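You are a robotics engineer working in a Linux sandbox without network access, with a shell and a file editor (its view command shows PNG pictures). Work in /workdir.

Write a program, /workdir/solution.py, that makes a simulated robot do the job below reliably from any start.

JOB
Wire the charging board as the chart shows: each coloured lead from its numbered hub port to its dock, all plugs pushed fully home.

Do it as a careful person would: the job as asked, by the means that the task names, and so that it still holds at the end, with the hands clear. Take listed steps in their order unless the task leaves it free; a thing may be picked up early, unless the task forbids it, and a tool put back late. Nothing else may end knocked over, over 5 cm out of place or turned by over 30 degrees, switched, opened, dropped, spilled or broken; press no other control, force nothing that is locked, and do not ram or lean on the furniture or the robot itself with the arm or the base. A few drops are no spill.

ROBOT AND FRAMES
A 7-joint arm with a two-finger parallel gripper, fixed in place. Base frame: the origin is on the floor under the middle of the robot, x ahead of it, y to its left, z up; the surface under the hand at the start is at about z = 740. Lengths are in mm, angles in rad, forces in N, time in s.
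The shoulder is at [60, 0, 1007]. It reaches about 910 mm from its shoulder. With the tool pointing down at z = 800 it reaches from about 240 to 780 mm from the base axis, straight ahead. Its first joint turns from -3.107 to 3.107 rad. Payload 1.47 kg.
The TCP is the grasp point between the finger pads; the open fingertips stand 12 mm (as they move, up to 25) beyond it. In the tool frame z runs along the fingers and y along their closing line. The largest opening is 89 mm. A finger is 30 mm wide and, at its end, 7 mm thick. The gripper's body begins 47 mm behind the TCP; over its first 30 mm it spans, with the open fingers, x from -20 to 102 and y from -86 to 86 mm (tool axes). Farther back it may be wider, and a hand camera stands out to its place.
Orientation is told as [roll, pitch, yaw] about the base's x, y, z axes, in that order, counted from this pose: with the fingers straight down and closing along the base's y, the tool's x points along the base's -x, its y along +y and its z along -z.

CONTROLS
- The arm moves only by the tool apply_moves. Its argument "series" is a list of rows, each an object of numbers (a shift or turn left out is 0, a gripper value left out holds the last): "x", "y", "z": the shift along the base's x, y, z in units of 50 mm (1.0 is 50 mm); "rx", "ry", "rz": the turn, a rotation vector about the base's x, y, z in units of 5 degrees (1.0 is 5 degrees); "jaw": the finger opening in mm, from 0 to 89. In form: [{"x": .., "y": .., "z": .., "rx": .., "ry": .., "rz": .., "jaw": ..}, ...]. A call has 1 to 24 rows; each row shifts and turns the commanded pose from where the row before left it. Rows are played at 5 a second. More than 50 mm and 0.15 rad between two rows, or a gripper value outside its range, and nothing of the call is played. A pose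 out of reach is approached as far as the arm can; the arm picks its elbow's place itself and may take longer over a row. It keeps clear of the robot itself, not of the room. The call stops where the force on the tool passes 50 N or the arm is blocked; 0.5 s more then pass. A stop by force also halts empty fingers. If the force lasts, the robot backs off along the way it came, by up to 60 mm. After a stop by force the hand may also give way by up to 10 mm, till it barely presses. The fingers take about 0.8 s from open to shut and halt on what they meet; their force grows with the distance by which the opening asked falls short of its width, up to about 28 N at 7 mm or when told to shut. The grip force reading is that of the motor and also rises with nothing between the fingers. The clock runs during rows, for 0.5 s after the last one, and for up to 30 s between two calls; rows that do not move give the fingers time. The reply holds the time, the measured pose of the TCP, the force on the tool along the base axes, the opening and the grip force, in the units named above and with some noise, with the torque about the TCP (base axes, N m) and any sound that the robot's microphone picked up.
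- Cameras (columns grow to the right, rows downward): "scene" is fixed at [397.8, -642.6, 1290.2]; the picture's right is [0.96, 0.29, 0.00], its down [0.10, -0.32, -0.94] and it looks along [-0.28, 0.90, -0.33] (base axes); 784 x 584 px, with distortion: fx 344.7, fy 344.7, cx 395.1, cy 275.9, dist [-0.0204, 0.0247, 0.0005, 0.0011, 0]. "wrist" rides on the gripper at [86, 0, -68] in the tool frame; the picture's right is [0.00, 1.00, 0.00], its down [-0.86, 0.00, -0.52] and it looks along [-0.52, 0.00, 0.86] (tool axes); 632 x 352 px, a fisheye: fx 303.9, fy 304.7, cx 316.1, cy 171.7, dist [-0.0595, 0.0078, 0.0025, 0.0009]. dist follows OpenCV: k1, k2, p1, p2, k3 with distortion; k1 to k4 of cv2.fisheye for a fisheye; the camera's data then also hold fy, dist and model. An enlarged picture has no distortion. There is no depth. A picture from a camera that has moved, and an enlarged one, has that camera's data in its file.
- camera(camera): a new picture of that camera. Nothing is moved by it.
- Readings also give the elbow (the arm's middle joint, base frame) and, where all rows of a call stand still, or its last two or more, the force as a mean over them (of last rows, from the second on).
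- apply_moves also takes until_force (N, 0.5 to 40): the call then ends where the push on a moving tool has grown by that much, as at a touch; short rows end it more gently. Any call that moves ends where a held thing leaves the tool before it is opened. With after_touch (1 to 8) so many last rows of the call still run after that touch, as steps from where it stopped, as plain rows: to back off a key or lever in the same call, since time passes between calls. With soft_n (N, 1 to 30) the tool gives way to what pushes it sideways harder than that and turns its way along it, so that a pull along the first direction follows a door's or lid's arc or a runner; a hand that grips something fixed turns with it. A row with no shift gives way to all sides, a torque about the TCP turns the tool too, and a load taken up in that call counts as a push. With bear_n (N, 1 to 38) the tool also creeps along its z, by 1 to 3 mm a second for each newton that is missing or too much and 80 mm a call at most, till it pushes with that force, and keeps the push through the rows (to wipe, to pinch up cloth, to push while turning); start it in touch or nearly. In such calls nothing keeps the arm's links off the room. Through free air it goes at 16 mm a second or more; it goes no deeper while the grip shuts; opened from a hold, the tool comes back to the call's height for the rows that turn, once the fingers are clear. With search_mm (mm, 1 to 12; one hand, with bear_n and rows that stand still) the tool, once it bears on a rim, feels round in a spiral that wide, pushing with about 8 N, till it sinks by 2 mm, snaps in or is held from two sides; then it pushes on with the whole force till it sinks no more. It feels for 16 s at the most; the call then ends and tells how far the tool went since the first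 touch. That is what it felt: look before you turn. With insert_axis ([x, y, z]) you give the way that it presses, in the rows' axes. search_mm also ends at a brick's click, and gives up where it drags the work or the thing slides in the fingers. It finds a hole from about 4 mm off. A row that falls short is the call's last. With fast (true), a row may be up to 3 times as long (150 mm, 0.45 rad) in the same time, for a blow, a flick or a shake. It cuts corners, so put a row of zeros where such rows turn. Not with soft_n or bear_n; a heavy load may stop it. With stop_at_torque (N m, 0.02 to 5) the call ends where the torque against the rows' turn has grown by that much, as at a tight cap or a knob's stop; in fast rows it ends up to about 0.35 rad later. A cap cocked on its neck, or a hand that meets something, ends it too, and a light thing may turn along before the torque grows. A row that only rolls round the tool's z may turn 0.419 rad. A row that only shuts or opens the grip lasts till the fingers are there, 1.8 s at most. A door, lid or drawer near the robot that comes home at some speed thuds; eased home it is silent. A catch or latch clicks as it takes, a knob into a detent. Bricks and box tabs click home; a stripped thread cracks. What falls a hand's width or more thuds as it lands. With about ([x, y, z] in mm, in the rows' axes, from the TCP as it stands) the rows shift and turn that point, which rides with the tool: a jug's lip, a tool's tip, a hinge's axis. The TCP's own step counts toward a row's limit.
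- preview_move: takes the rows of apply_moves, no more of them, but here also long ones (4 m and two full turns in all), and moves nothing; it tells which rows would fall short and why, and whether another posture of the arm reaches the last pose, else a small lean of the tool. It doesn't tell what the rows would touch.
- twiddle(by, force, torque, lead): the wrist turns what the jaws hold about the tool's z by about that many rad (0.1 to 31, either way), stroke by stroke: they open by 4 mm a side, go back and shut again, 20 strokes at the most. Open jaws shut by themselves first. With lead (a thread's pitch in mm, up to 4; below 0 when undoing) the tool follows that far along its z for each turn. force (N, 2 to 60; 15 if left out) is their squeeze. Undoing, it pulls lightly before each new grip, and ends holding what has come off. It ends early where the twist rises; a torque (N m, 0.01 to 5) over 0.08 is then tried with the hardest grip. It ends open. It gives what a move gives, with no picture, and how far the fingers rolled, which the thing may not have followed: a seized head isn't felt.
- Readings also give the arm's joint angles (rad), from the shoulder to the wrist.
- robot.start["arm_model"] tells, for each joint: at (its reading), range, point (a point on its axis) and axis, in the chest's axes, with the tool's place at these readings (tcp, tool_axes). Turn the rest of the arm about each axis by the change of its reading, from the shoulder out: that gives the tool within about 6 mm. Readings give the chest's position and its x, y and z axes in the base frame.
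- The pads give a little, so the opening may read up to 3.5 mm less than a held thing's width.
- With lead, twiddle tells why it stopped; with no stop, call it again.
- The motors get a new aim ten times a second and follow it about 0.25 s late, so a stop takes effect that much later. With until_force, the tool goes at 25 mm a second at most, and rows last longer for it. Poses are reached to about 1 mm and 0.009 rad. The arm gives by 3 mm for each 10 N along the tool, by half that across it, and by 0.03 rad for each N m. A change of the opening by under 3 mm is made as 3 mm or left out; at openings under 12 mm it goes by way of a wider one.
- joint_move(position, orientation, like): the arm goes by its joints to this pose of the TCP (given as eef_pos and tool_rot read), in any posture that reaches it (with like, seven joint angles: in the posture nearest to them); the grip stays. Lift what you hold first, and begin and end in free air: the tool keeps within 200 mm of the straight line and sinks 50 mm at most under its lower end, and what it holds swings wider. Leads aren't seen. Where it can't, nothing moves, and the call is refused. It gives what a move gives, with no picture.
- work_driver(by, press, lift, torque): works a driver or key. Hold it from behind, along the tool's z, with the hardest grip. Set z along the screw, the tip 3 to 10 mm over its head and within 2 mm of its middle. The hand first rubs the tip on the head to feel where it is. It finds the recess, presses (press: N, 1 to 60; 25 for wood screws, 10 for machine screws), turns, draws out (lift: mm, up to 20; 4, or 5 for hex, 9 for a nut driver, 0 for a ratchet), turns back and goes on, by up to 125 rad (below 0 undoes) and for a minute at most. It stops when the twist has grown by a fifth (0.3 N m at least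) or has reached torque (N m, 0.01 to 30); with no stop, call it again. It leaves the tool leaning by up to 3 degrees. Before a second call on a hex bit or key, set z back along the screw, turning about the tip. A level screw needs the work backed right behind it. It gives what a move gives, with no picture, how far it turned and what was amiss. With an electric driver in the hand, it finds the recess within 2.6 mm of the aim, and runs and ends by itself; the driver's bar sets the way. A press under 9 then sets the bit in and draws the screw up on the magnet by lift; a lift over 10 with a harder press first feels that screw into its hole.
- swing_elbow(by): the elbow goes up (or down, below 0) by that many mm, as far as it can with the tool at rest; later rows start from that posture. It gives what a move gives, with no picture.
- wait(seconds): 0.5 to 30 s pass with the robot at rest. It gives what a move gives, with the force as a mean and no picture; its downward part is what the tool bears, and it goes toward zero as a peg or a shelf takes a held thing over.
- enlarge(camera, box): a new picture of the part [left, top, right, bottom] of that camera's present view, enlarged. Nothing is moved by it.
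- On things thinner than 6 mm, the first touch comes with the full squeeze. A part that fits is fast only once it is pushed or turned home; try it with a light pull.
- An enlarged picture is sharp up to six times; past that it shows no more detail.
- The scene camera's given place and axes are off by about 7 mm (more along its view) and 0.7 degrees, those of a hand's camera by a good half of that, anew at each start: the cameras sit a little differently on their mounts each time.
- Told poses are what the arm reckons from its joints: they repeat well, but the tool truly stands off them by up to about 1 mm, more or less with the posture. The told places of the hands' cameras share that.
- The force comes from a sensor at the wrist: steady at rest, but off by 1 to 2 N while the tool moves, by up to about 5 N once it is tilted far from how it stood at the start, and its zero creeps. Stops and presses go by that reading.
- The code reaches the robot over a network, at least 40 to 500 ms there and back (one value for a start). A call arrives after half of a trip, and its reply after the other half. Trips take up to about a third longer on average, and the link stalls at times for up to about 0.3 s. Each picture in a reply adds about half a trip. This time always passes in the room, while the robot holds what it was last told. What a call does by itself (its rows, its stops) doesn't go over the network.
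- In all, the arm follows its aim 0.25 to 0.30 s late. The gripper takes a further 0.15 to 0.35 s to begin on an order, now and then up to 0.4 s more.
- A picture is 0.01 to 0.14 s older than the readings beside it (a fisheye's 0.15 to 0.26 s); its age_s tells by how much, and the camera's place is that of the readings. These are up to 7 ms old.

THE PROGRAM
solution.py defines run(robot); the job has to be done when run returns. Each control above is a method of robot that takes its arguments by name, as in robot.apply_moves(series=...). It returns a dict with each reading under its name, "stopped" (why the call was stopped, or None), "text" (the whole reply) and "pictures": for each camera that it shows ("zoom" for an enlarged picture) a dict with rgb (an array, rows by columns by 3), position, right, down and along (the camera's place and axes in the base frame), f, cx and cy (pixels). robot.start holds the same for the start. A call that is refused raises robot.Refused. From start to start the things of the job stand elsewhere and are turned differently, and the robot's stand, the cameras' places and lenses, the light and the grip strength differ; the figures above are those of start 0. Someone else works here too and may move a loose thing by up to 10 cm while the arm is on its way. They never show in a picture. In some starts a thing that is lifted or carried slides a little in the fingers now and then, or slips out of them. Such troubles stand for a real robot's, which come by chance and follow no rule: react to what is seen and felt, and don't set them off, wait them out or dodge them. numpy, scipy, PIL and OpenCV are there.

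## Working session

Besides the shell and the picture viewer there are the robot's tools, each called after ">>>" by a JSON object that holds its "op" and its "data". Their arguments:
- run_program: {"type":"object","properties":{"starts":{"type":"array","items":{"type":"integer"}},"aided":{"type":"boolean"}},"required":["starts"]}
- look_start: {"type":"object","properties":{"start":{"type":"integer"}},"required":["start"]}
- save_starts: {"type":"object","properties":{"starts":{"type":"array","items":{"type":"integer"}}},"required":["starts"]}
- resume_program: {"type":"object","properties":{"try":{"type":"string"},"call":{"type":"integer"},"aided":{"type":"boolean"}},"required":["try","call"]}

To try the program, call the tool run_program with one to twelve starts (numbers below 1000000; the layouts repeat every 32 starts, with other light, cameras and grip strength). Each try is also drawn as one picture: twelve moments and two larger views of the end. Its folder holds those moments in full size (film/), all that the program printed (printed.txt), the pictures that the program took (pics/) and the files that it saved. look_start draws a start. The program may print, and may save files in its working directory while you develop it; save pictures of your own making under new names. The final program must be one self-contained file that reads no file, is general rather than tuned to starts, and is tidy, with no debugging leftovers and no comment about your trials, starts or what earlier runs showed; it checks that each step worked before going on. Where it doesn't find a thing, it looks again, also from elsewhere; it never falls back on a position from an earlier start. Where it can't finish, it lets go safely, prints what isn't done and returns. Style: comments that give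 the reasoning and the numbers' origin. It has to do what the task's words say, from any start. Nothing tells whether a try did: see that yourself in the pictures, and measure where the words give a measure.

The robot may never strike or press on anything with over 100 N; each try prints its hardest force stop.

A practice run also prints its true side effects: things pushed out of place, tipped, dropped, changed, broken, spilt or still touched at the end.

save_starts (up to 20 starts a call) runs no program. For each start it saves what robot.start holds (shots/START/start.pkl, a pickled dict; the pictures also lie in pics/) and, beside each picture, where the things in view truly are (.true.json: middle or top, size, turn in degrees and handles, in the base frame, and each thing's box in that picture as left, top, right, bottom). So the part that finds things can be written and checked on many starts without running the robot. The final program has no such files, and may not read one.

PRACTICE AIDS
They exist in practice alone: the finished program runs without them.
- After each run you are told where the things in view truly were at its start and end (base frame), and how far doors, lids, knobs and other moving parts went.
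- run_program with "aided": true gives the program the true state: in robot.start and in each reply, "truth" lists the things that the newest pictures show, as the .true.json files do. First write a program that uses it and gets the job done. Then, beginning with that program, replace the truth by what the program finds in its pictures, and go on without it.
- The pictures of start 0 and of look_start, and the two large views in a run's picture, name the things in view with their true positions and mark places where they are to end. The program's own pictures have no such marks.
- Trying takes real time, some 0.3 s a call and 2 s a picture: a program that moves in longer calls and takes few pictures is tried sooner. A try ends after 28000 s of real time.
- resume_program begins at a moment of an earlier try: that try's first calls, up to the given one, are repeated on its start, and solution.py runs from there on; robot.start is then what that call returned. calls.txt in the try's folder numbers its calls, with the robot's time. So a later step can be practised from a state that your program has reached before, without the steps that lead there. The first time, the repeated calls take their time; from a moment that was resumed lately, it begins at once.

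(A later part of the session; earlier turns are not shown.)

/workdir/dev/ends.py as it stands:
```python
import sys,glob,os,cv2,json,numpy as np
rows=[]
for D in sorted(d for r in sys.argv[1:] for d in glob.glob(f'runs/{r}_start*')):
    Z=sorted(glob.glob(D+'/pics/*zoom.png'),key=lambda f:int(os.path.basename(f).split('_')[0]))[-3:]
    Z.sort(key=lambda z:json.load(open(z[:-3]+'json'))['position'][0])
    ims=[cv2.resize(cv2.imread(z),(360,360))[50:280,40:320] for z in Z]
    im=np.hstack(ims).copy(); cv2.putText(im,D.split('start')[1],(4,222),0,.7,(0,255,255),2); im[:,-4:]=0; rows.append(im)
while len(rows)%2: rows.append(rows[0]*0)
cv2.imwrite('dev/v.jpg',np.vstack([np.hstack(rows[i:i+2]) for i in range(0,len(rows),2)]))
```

>>> {"op": "run_program", "data": {"starts": [2032,2033,2035,2036,2039,2042,2043,2044,2046,2047]}}

```text
start 2032: the program ran to its end; ended at 1336 s after 479 calls; force stops 0; side effects: none; picture: runs/048_start2032/film.png
truly, at the start (base frame, mm): blue lead middle [452.0, 16.0, 742.0]; blue plug middle [390.0, 134.0, 745.0], turned 15.0 degrees; blue plug middle [448.0, 148.0, 745.0], turned 15.0 degrees; orange lead middle [290.0, 509.0, 743.0]; orange plug middle [340.0, 397.0, 745.0], turned -156.0 degrees; orange plug middle [395.0, 422.0, 746.0], turned -156.0 degrees; green lead middle [337.0, 380.0, 743.0]; green plug middle [338.0, 246.0, 745.0], turned -167.0 degrees; green plug middle [396.0, 260.0, 746.0], turned -167.0 degrees; red lead middle [628.0, 165.0, 743.0]; red plug middle [513.0, 217.0, 745.0], turned 64.0 degrees; red plug middle [541.0, 271.0, 745.0], turned 64.0 degrees; water flosser middle [734.0, 189.0, 907.0], turned -47.0 degrees; lash curler middle [645.0, 283.0, 864.0],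 turned -47.0 degrees
truly, at the end (base frame, mm): blue lead middle [313.0, 357.0, 758.0]; blue plug middle [432.0, 399.0, 780.0], turned -47.0 degrees; blue plug middle [356.0, 478.0, 780.0], turned 134.0 degrees; orange lead middle [311.0, 416.0, 759.0]; orange plug middle [459.0, 370.0, 780.0], turned -47.0 degrees; orange plug middle [267.0, 573.0, 780.0], turned -46.0 degrees; green lead middle [540.0, 182.0, 769.0]; green plug middle [487.0, 341.0, 780.0], turned -46.0 degrees; green plug middle [680.0, 138.0, 780.0], turned 133.0 degrees; red lead middle [467.0, 200.0, 759.0]; red plug middle [515.0, 312.0, 780.0], turned -46.0 degrees; red plug middle [590.0, 231.0, 780.0], turned -47.0 degrees; travel toothbrush middle [321.0, 624.0, 915.0], turned -47.0 degrees; face brush middle [408.0, 527.0, 853.0], turned -47.0 degrees
Done: all plugs are home.

start 2033: the program ran to its end; ended at 1116 s after 480 calls; force stops 0; side effects: none; picture: runs/048_start2033/film.png
truly, at the start (base frame, mm): blue lead middle [402.0, 96.0, 742.0]; blue plug middle [365.0, 224.0, 745.0], turned 3.0 degrees; blue plug middle [425.0, 226.0, 745.0], turned 3.0 degrees; orange lead middle [418.0, 408.0, 743.0]; orange plug middle [455.0, 293.0, 745.0], turned -166.0 degrees; orange plug middle [514.0, 306.0, 746.0], turned -166.0 degrees; green lead middle [127.0, 405.0, 741.0]; green plug middle [241.0, 335.0, 745.0], turned -109.0 degrees; green plug middle [260.0, 390.0, 746.0], turned -109.0 degrees; red lead middle [605.0, 113.0, 743.0]; red plug middle [519.0, 214.0, 745.0], turned 28.0 degrees; red plug middle [573.0, 241.0, 745.0], turned 28.0 degrees; face brush middle [460.0, 493.0, 853.0], turned -52.0 degrees; travel toothbrush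 middle [383.0, 598.0, 915.0], turned -52.0 degrees; lash curler middle [673.0, 228.0, 864.0], turned -52.0 degrees
truly, at the end (base frame, mm): blue lead middle [341.0, 388.0, 758.0]; blue plug middle [472.0, 363.0, 780.0], turned -52.0 degrees; blue plug middle [403.0, 449.0, 780.0], turned -52.0 degrees; orange lead middle [347.0, 387.0, 765.0]; orange plug middle [497.0, 331.0, 780.0], turned -53.0 degrees; orange plug middle [325.0, 552.0, 780.0], turned -51.0 degrees; green lead middle [562.0, 138.0, 771.0]; green plug middle [522.0, 299.0, 780.0], turned -51.0 degrees; green plug middle [694.0, 79.0, 780.0], turned 128.0 degrees; red lead middle [494.0, 155.0, 759.0]; red plug middle [546.0, 268.0, 780.0], turned -52.0 degrees; red plug middle [613.0, 181.0, 780.0], turned -52.0 degrees; travel toothbrush middle [383.0, 598.0, 915.0], turned -52.0 degrees; face brush middle [460.0, 493.0, 853.0], turned -52.0 degrees
Done: all plugs are home.

start 2035: the program ran to its end; ended at 1122 s after 477 calls; force stops 0; side effects: none; picture: runs/048_start2035/film.png
truly, at the start (base frame, mm): blue lead middle [652.0, 121.0, 743.0]; blue plug middle [560.0, 217.0, 745.0], turned 31.0 degrees; blue plug middle [613.0, 247.0, 745.0], turned 31.0 degrees; orange lead middle [332.0, 511.0, 743.0]; orange plug middle [444.0, 439.0, 745.0], turned -110.0 degrees; orange plug middle [465.0, 495.0, 746.0], turned -110.0 degrees; green lead middle [218.0, 432.0, 743.0]; green plug middle [323.0, 351.0, 745.0], turned -115.0 degrees; green plug middle [349.0, 405.0, 746.0], turned -115.0 degrees; red lead middle [589.0, 249.0, 743.0]; red plug middle [459.0, 291.0, 745.0], turned 53.0 degrees; red plug middle [496.0, 338.0, 745.0], turned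 53.0 degrees; travel toothbrush middle [357.0, 715.0, 915.0], turned -45.0 degrees; face brush middle [447.0, 620.0, 853.0], turned -45.0 degrees
truly, at the end (base frame, mm): blue lead middle [338.0, 489.0, 766.0]; blue plug middle [474.0, 492.0, 780.0], turned -46.0 degrees; blue plug middle [395.0, 569.0, 780.0], turned -45.0 degrees; orange lead middle [338.0, 496.0, 757.0]; orange plug middle [502.0, 464.0, 780.0], turned -46.0 degrees; orange plug middle [305.0, 662.0, 780.0], turned -45.0 degrees; green lead middle [574.0, 274.0, 768.0]; green plug middle [530.0, 436.0, 780.0], turned -45.0 degrees; green plug middle [728.0, 237.0, 781.0], turned 134.0 degrees; red lead middle [544.0, 282.0, 763.0]; red plug middle [559.0, 407.0, 779.0], turned -45.0 degrees; red plug middle [636.0, 328.0, 780.0], turned -45.0 degrees; travel toothbrush middle [357.0, 715.0, 915.0], turned -45.0 degrees; face brush middle [447.0, 620.0, 853.0], turned -45.0 degrees
Done: all plugs are home.

start 2036: the program ran to its end; ended at 1142 s after 489 calls; force stops 0; side effects: none; picture: runs/048_start2036/film.png
truly, at the start (base frame, mm): blue lead middle [565.0, 201.0, 743.0]; blue plug middle [445.0, 258.0, 745.0], turned 52.0 degrees; blue plug middle [483.0, 305.0, 745.0], turned 52.0 degrees; orange lead middle [190.0, 653.0, 744.0]; orange plug middle [239.0, 547.0, 745.0], turned -163.0 degrees; orange plug middle [296.0, 564.0, 746.0], turned -163.0 degrees; green lead middle [133.0, 586.0, 743.0]; green plug middle [148.0, 453.0, 745.0], turned -161.0 degrees; green plug middle [205.0, 472.0, 746.0], turned -161.0 degrees; red lead middle [402.0, 258.0, 744.0]; red plug middle [296.0, 336.0, 745.0], turned 39.0 degrees; red plug middle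 [343.0, 373.0, 745.0], turned 39.0 degrees; travel toothbrush middle [227.0, 751.0, 915.0], turned -44.0 degrees
truly, at the end (base frame, mm): blue lead middle [231.0, 481.0, 756.0]; blue plug middle [347.0, 530.0, 780.0], turned -44.0 degrees; blue plug middle [267.0, 606.0, 780.0], turned 136.0 degrees; orange lead middle [228.0, 541.0, 759.0]; orange plug middle [375.0, 502.0, 780.0], turned -45.0 degrees; orange plug middle [175.0, 697.0, 780.0], turned -44.0 degrees; green lead middle [463.0, 317.0, 768.0]; green plug middle [404.0, 474.0, 780.0], turned -43.0 degrees; green plug middle [605.0, 279.0, 780.0], turned 136.0 degrees; red lead middle [402.0, 331.0, 763.0]; red plug middle [433.0, 446.0, 780.0], turned -44.0 degrees; red plug middle [510.0, 369.0, 780.0], turned -44.0 degrees; travel toothbrush middle [227.0, 751.0, 915.0], turned -44.0 degrees; face brush middle [318.0, 658.0, 853.0], turned -44.0 degrees
the orange plug for port 2 is not seen to sit right in the fingers
Done: all plugs are home.

start 2039: the program ran to its end; ended at 1193 s after 525 calls; force stops 0; side effects: none; picture: runs/048_start2039/film.png
truly, at the start (base frame, mm): blue lead middle [365.0, 178.0, 743.0]; blue plug middle [278.0, 279.0, 745.0], turned 28.0 degrees; blue plug middle [331.0, 306.0, 745.0], turned 28.0 degrees; orange lead middle [157.0, 668.0, 744.0]; orange plug middle [237.0, 576.0, 745.0], turned -126.0 degrees; orange plug middle [273.0, 591.0, 746.0], turned -133.0 degrees; green lead middle [148.0, 547.0, 743.0]; green plug middle [142.0, 412.0, 745.0], turned -170.0 degrees; green plug middle [200.0, 424.0, 746.0], turned -170.0 degrees; red lead middle [419.0, 368.0, 743.0]; red plug middle [298.0, 422.0, 745.0],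 turned 53.0 degrees; red plug middle [335.0, 469.0, 745.0], turned 53.0 degrees; lash curler middle [551.0, 419.0, 864.0], turned -44.0 degrees; water flosser middle [645.0, 329.0, 907.0], turned -44.0 degrees; face brush middle [302.0, 651.0, 853.0], turned -44.0 degrees
truly, at the end (base frame, mm): blue lead middle [205.0, 487.0, 760.0]; blue plug middle [332.0, 524.0, 780.0], turned -44.0 degrees; blue plug middle [252.0, 599.0, 780.0], turned -44.0 degrees; orange lead middle [212.0, 544.0, 764.0]; orange plug middle [361.0, 496.0, 780.0], turned -44.0 degrees; orange plug middle [159.0, 689.0, 780.0], turned -43.0 degrees; green lead middle [453.0, 314.0, 767.0]; green plug middle [391.0, 468.0, 780.0], turned -43.0 degrees; green plug middle [593.0, 275.0, 780.0], turned 136.0 degrees; red lead middle [378.0, 329.0, 759.0]; red plug middle [419.0, 441.0, 780.0], turned -44.0 degrees; red plug middle [498.0, 364.0, 780.0], turned -44.0 degrees; water flosser middle [645.0, 329.0, 907.0], turned -44.0 degrees; lash curler middle [551.0, 419.0, 864.0], turned -44.0 degrees
Done: all plugs are home.

start 2042: the program ran to its end; ended at 1065 s after 488 calls; force stops 0; side effects: none; picture: runs/048_start2042/film.png
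truly, at the start (base frame, mm): blue lead middle [367.0, 311.0, 743.0]; blue plug middle [236.0, 334.0, 745.0], turned 67.0 degrees; blue plug middle [260.0, 389.0, 745.0], turned 67.0 degrees; orange lead middle [203.0, 606.0, 743.0]; orange plug middle [244.0, 479.0, 745.0], turned -149.0 degrees; orange plug middle [295.0, 509.0, 746.0], turned -149.0 degrees; green lead middle [33.0, 627.0, 743.0]; green plug middle [108.0, 516.0, 745.0], turned -133.0 degrees; green plug middle [149.0, 560.0, 746.0], turned -133.0 degrees; red lead middle [556.0, 267.0, 743.0]; red plug middle [445.0, 341.0, 745.0], turned 43.0 degrees; red plug middle [489.0, 381.0, 745.0], turned 43.0 degrees; water flosser middle [636.0, 350.0, 907.0], turned -44.0 degrees; lash curler middle [543.0, 441.0, 864.0], turned -44.0 degrees
truly, at the end (base frame, mm): blue lead middle [192.0, 561.0, 755.0]; blue plug middle [327.0, 549.0, 780.0], turned -46.0 degrees; blue plug middle [247.0, 625.0, 780.0], turned -44.0 degrees; orange lead middle [201.0, 563.0, 767.0]; orange plug middle [355.0, 521.0, 780.0], turned -45.0 degrees; orange plug middle [156.0, 717.0, 780.0], turned -44.0 degrees; green lead middle [448.0, 342.0, 769.0]; green plug middle [384.0, 492.0, 780.0], turned -43.0 degrees; green plug middle [584.0, 297.0, 780.0], turned 135.0 degrees; red lead middle [376.0, 350.0, 760.0]; red plug middle [413.0, 465.0, 780.0], turned -45.0 degrees; red plug middle [490.0, 386.0, 780.0], turned -44.0 degrees; water flosser middle [636.0, 350.0, 907.0], turned -44.0 degrees; lash curler middle [543.0, 441.0, 864.0], turned -44.0 degrees
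Done: all plugs are home.

start 2043: the program ran to its end; ended at 1380 s after 572 calls; force stops 0; side effects: none; picture: runs/048_start2043/film.png
truly, at the start (base frame, mm): blue lead middle [558.0, -64.0, 743.0]; blue plug middle [472.0, 38.0, 745.0], turned 27.0 degrees; blue plug middle [526.0, 64.0, 745.0], turned 27.0 degrees; orange lead middle [350.0, 382.0, 743.0]; orange plug middle [431.0, 276.0, 745.0], turned -129.0 degrees; orange plug middle [470.0, 322.0, 746.0], turned -129.0 degrees; green lead middle [254.0, 267.0, 743.0]; green plug middle [333.0, 159.0, 745.0], turned -131.0 degrees; green plug middle [372.0, 205.0, 746.0], turned -131.0 degrees; red lead middle [613.0, 126.0, 743.0]; red plug middle [493.0, 168.0, 745.0], turned 68.0 degrees; red plug middle [517.0, 223.0, 745.0], turned 68.0 degrees; face brush middle [469.0, 477.0, 853.0], turned -52.0 degrees; travel toothbrush middle [392.0, 582.0, 915.0], turned -52.0 degrees; lash curler middle [682.0, 212.0, 864.0], turned -52.0 degrees
truly, at the end (base frame, mm): blue lead middle [360.0, 315.0, 760.0]; blue plug middle [481.0, 347.0, 780.0], turned -53.0 degrees; blue plug middle [412.0, 433.0, 780.0], turned -52.0 degrees; orange lead middle [368.0, 389.0, 766.0]; orange plug middle [506.0, 316.0, 780.0], turned -53.0 degrees; orange plug middle [334.0, 536.0, 780.0], turned -51.0 degrees; green lead middle [533.0, 119.0, 773.0]; green plug middle [531.0, 284.0, 780.0], turned 128.0 degrees; green plug middle [704.0, 64.0, 780.0], turned -52.0 degrees; red lead middle [494.0, 153.0, 758.0]; red plug middle [555.0, 252.0, 780.0], turned -52.0 degrees; red plug middle [622.0, 165.0, 780.0], turned -52.0 degrees; travel toothbrush middle [392.0, 582.0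, 915.0], turned -52.0 degrees; face brush middle [469.0, 477.0, 853.0], turned -52.0 degrees
Done: all plugs are home.

start 2044: the program ran to its end; ended at 1125 s after 485 calls; force stops 0; side effects: none; picture: runs/048_start2044/film.png
truly, at the start (base frame, mm): blue lead middle [533.0, 216.0, 743.0]; blue plug middle [396.0, 230.0, 745.0], turned 78.0 degrees; blue plug middle [422.0, 269.0, 745.0], turned 78.0 degrees; orange lead middle [155.0, 467.0, 743.0]; orange plug middle [272.0, 402.0, 745.0], turned -106.0 degrees; orange plug middle [288.0, 460.0, 746.0], turned -106.0 degrees; green lead middle [-19.0, 560.0, 743.0]; green plug middle [87.0, 478.0, 745.0], turned -115.0 degrees; green plug middle [112.0, 533.0, 746.0], turned -115.0 degrees; red lead middle [502.0, 323.0, 743.0]; red plug middle [375.0, 353.0, 745.0], turned 63.0 degrees; red plug middle [399.0, 408.0, 745.0], turned 63.0 degrees; face brush middle [270.0, 686.0, 853.0], turned -42.0 degrees; travel toothbrush middle [175.0, 775.0, 915.0], turned -42.0 degrees; lash curler middle [525.0, 462.0, 864.0], turned -42.0 degrees
truly, at the end (base frame, mm): blue lead middle [194.0, 503.0, 760.0]; blue plug middle [304.0, 559.0, 780.0], turned -42.0 degrees; blue plug middle [221.0, 631.0, 780.0], turned -41.0 degrees; orange lead middle [179.0, 574.0, 769.0]; orange plug middle [334.0, 533.0, 780.0], turned -43.0 degrees; orange plug middle [125.0, 719.0, 780.0], turned -42.0 degrees; green lead middle [406.0, 344.0, 768.0]; green plug middle [364.0, 506.0, 780.0], turned -42.0 degrees; green plug middle [572.0, 320.0, 780.0], turned -43.0 degrees; red lead middle [358.0, 362.0, 759.0]; red plug middle [394.0, 479.0, 780.0], turned -42.0 degrees; red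 plug middle [475.0, 405.0, 780.0], turned -42.0 degrees; water flosser middle [622.0, 375.0, 907.0], turned -42.0 degrees; lash curler middle [525.0, 462.0, 864.0], turned -42.0 degrees
Done: all plugs are home.

start 2046: the program ran to its end; ended at 1050 s after 457 calls; force stops 0; side effects: none; picture: runs/048_start2046/film.png
truly, at the start (base frame, mm): blue lead middle [623.0, 81.0, 743.0]; blue plug middle [505.0, 142.0, 745.0], turned 50.0 degrees; blue plug middle [545.0, 187.0, 745.0], turned 50.0 degrees; orange lead middle [447.0, 468.0, 743.0]; orange plug middle [478.0, 339.0, 745.0], turned -153.0 degrees; orange plug middle [532.0, 365.0, 746.0], turned -153.0 degrees; green lead middle [316.0, 324.0, 743.0]; green plug middle [400.0, 220.0, 745.0], turned -128.0 degrees; green plug middle [438.0, 267.0, 746.0], turned -128.0 degrees; red lead middle [683.0, 206.0, 743.0]; red plug middle [571.0, 273.0, 745.0], turned 51.0 degrees; red plug middle [610.0, 319.0, 745.0], turned 51.0 degrees; travel toothbrush middle [427.0, 666.0, 915.0], turned -50.0 degrees
truly, at the end (base frame, mm): blue lead middle [387.0, 442.0, 766.0]; blue plug middle [523.0, 434.0, 780.0], turned -51.0 degrees; blue plug middle [452.0, 518.0, 780.0], turned -50.0 degrees; orange lead middle [388.0, 451.0, 757.0]; orange plug middle [549.0, 403.0, 780.0], turned -50.0 degrees; orange plug middle [370.0, 618.0, 780.0], turned -49.0 degrees; green lead middle [582.0, 208.0, 773.0]; green plug middle [574.0, 372.0, 780.0], turned 130.0 degrees; green plug middle [753.0, 157.0, 780.0], turned -51.0 degrees; red lead middle [545.0, 235.0, 759.0]; red plug middle [600.0, 341.0, 780.0], turned -50.0 degrees; red plug middle [669.0, 256.0, 780.0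], turned -50.0 degrees; travel toothbrush middle [427.0, 666.0, 915.0], turned -50.0 degrees; face brush middle [507.0, 564.0, 853.0], turned -50.0 degrees
Done: all plugs are home.

start 2047: the program ran to its end; ended at 1087 s after 487 calls; force stops 0; side effects: none; picture: runs/048_start2047/film.png
truly, at the start (base frame, mm): blue lead middle [449.0, 191.0, 743.0]; blue plug middle [336.0, 261.0, 745.0], turned 45.0 degrees; blue plug middle [379.0, 303.0, 745.0], turned 45.0 degrees; orange lead middle [157.0, 655.0, 743.0]; orange plug middle [193.0, 534.0, 745.0], turned -161.0 degrees; orange plug middle [249.0, 553.0, 746.0], turned -161.0 degrees; green lead middle [121.0, 532.0, 743.0]; green plug middle [197.0, 436.0, 745.0], turned -145.0 degrees; green plug middle [246.0, 471.0, 746.0], turned -145.0 degrees; red lead middle [411.0, 307.0, 743.0]; red plug middle [296.0, 381.0, 745.0], turned 15.0 degrees; red plug middle [354.0, 395.0, 745.0], turned 15.0 degrees; water flosser middle [626.0, 389.0, 907.0], turned -41.0 degrees; lash curler middle [528.0, 474.0, 864.0], turned -41.0 degrees
truly, at the end (base frame, mm): blue lead middle [197.0, 512.0, 756.0]; blue plug middle [305.0, 569.0, 780.0], turned -41.0 degrees; blue plug middle [222.0, 640.0, 780.0], turned 139.0 degrees; orange lead middle [183.0, 579.0, 762.0]; orange plug middle [335.0, 543.0, 780.0], turned -42.0 degrees; orange plug middle [125.0, 727.0, 780.0], turned -41.0 degrees; green lead middle [412.0, 349.0, 765.0]; green plug middle [366.0, 516.0, 780.0], turned -40.0 degrees; green plug middle [577.0, 333.0, 779.0], turned -42.0 degrees; red lead middle [390.0, 360.0, 763.0]; red plug middle [395.0, 491.0, 780.0], turned -45.0 degrees; red plug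 middle [478.0, 417.0, 780.0], turned -41.0 degrees; water flosser middle [626.0, 389.0, 907.0], turned -41.0 degrees; lash curler middle [528.0, 474.0, 864.0], turned -41.0 degrees
Done: all plugs are home.
```

```bash
cd /workdir && md5sum solution.py && wc -l solution.py && python3 dev/ends.py 047 && cp dev/v.jpg dev/v047.jpg && python3 dev/ends.py 048 && cp dev/v.jpg dev/v048.jpg && ls -la dev/v04*.jpg
```

```text
51d788c43a266d7de9a2a0064690e274  solution.py
1667 solution.py
-rw-r--r-- 1 agent agent 489673 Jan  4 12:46 dev/v047.jpg
-rw-r--r-- 1 agent agent 515526 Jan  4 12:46 dev/v048.jpg
```

View /workdir/dev/v047.jpg

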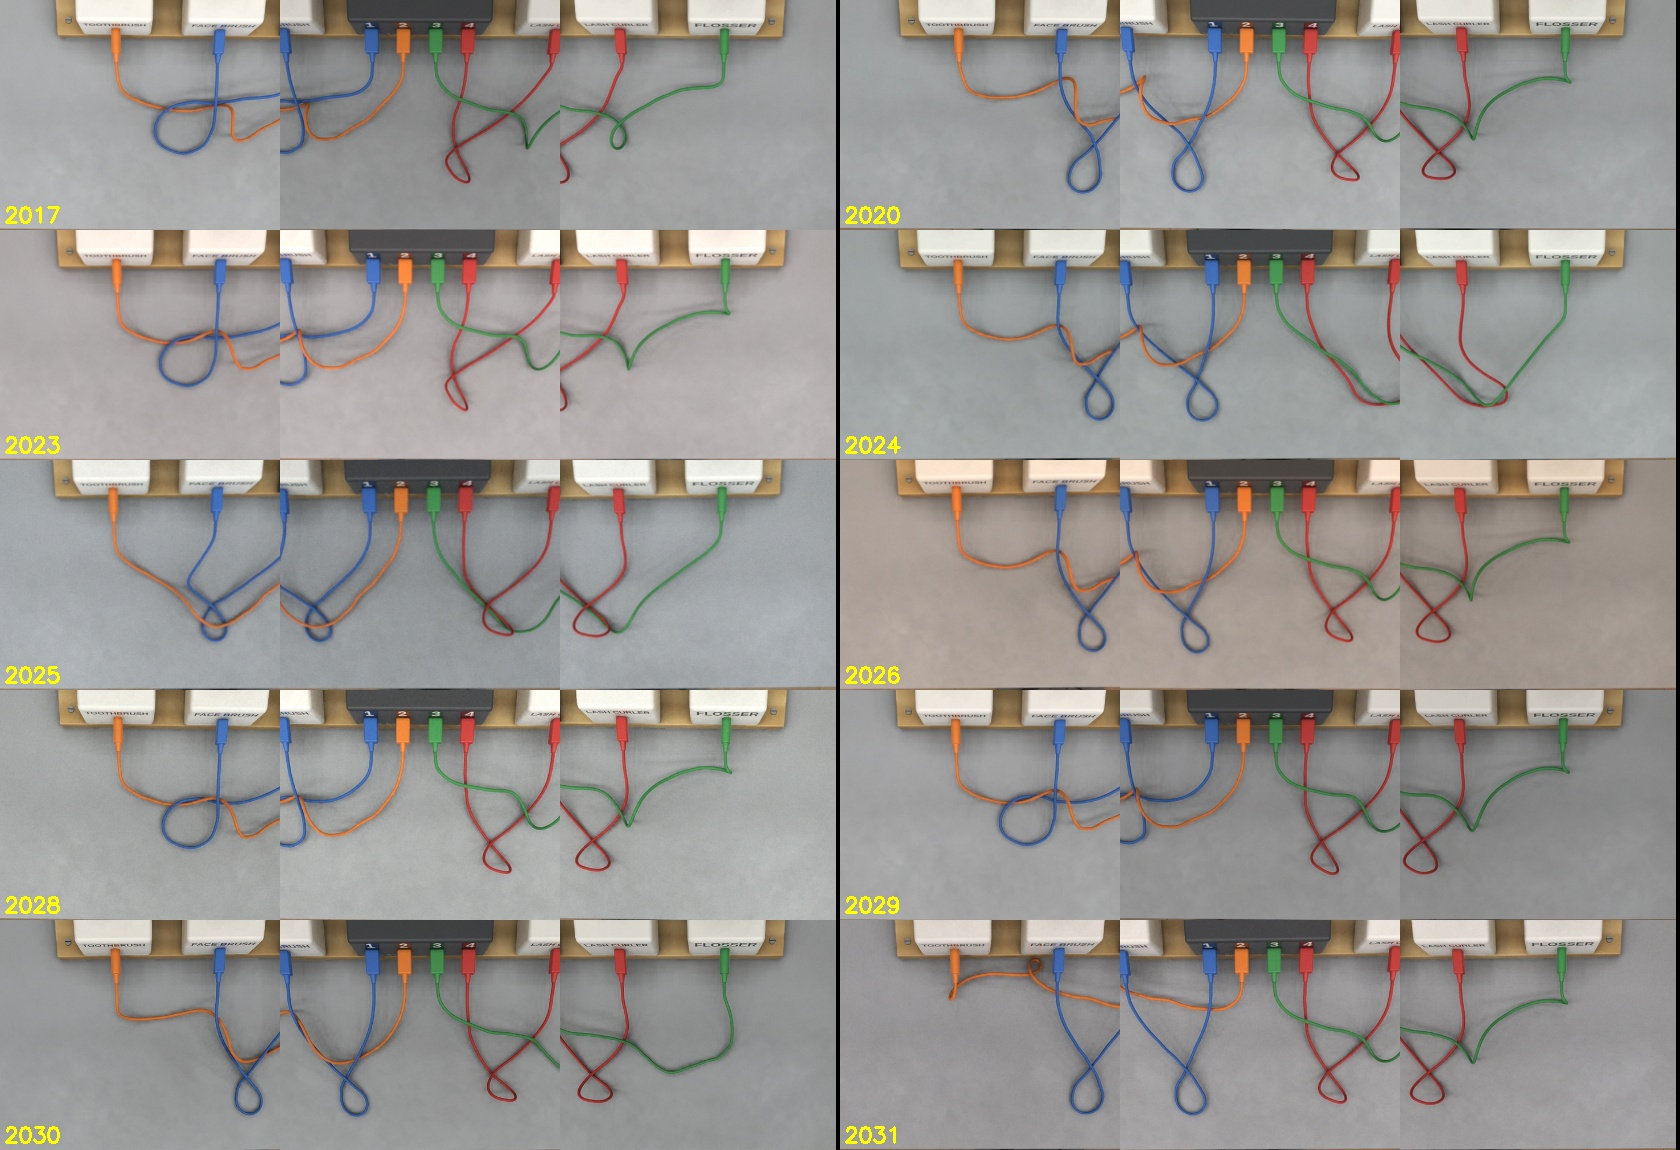

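View /workdir/dev/v048.jpg

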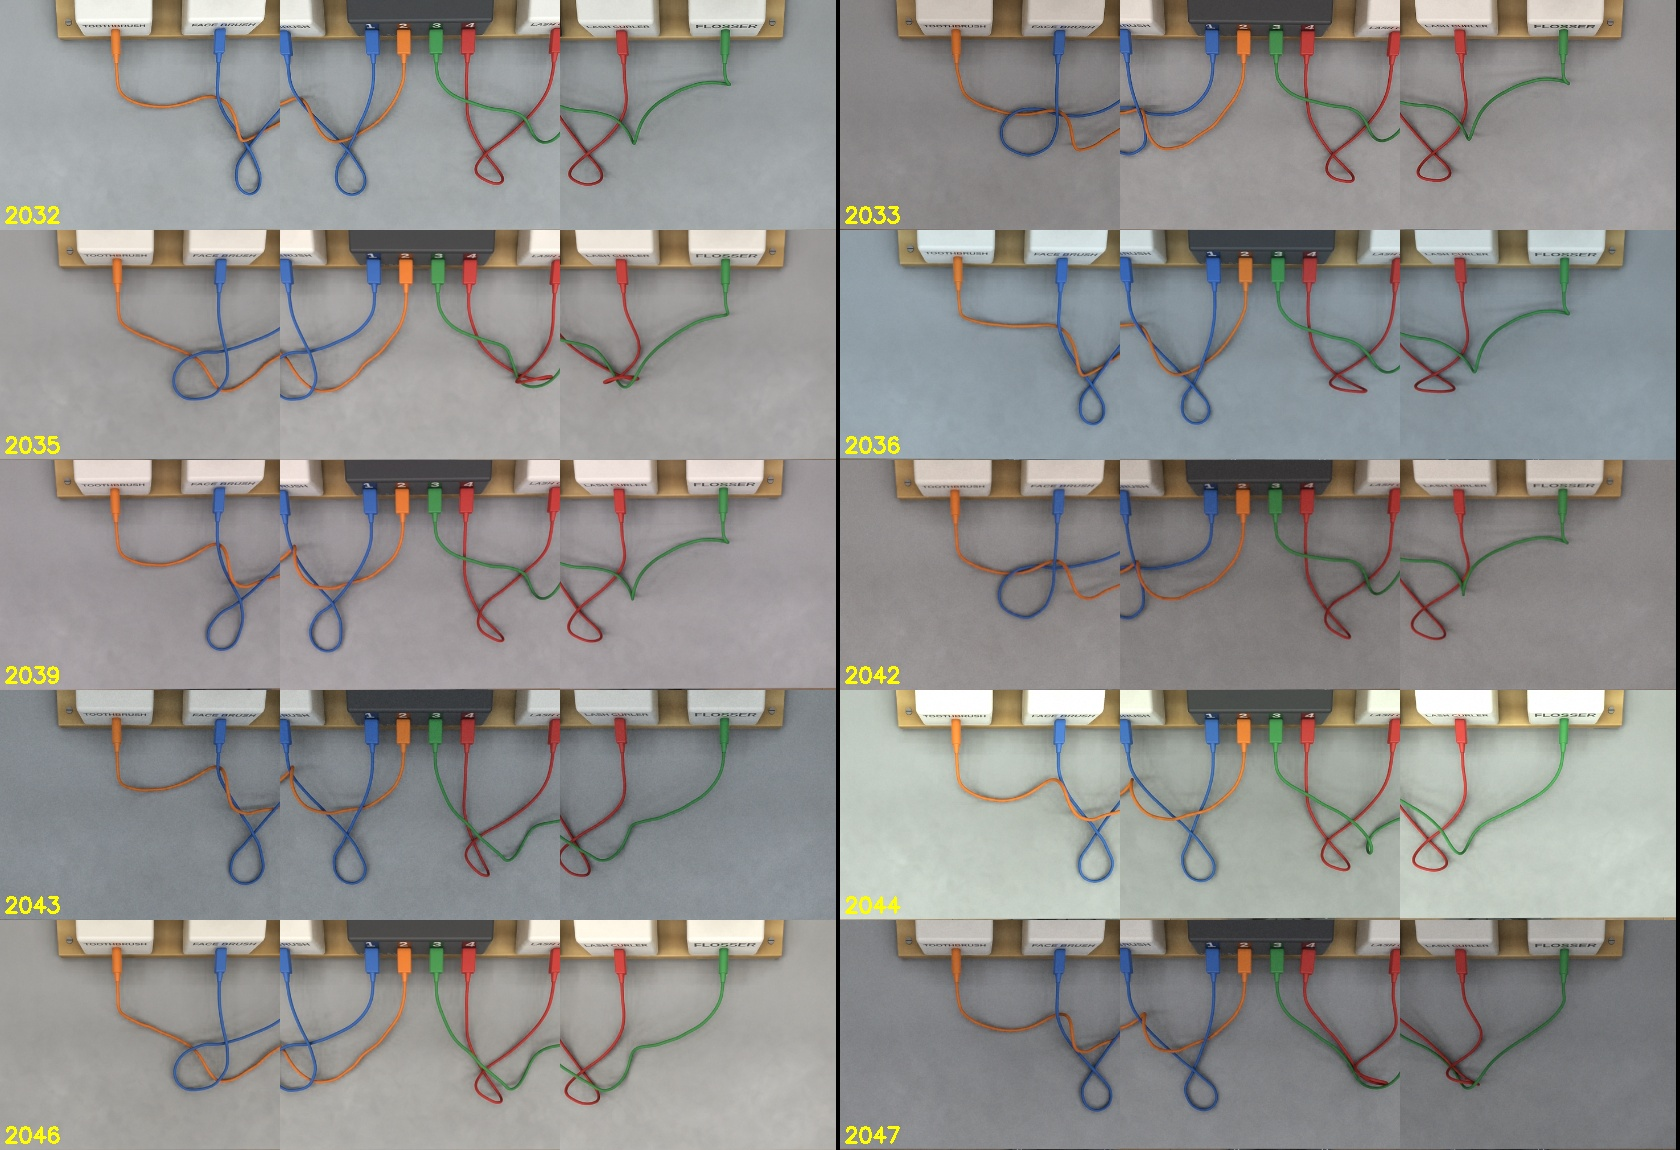

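```bash
cd /workdir && cmp solution.py dev/solution_046.py && echo same && python3 -m py_compile solution.py && grep -nE "^(import|from) " solution.py; grep -nE "open\(|imread|imwrite|np\.load|np\.save|pickle|truth|\.save\(" solution.py | head; grep -n "^def run" solution.py
```

```text
same
12:from contextlib import suppress
13:from itertools import combinations, permutations, product
15:import cv2
16:import numpy as np
17:from scipy.optimize import least_squares
18:from scipy.spatial.transform import Rotation
1654:def run(robot):
```

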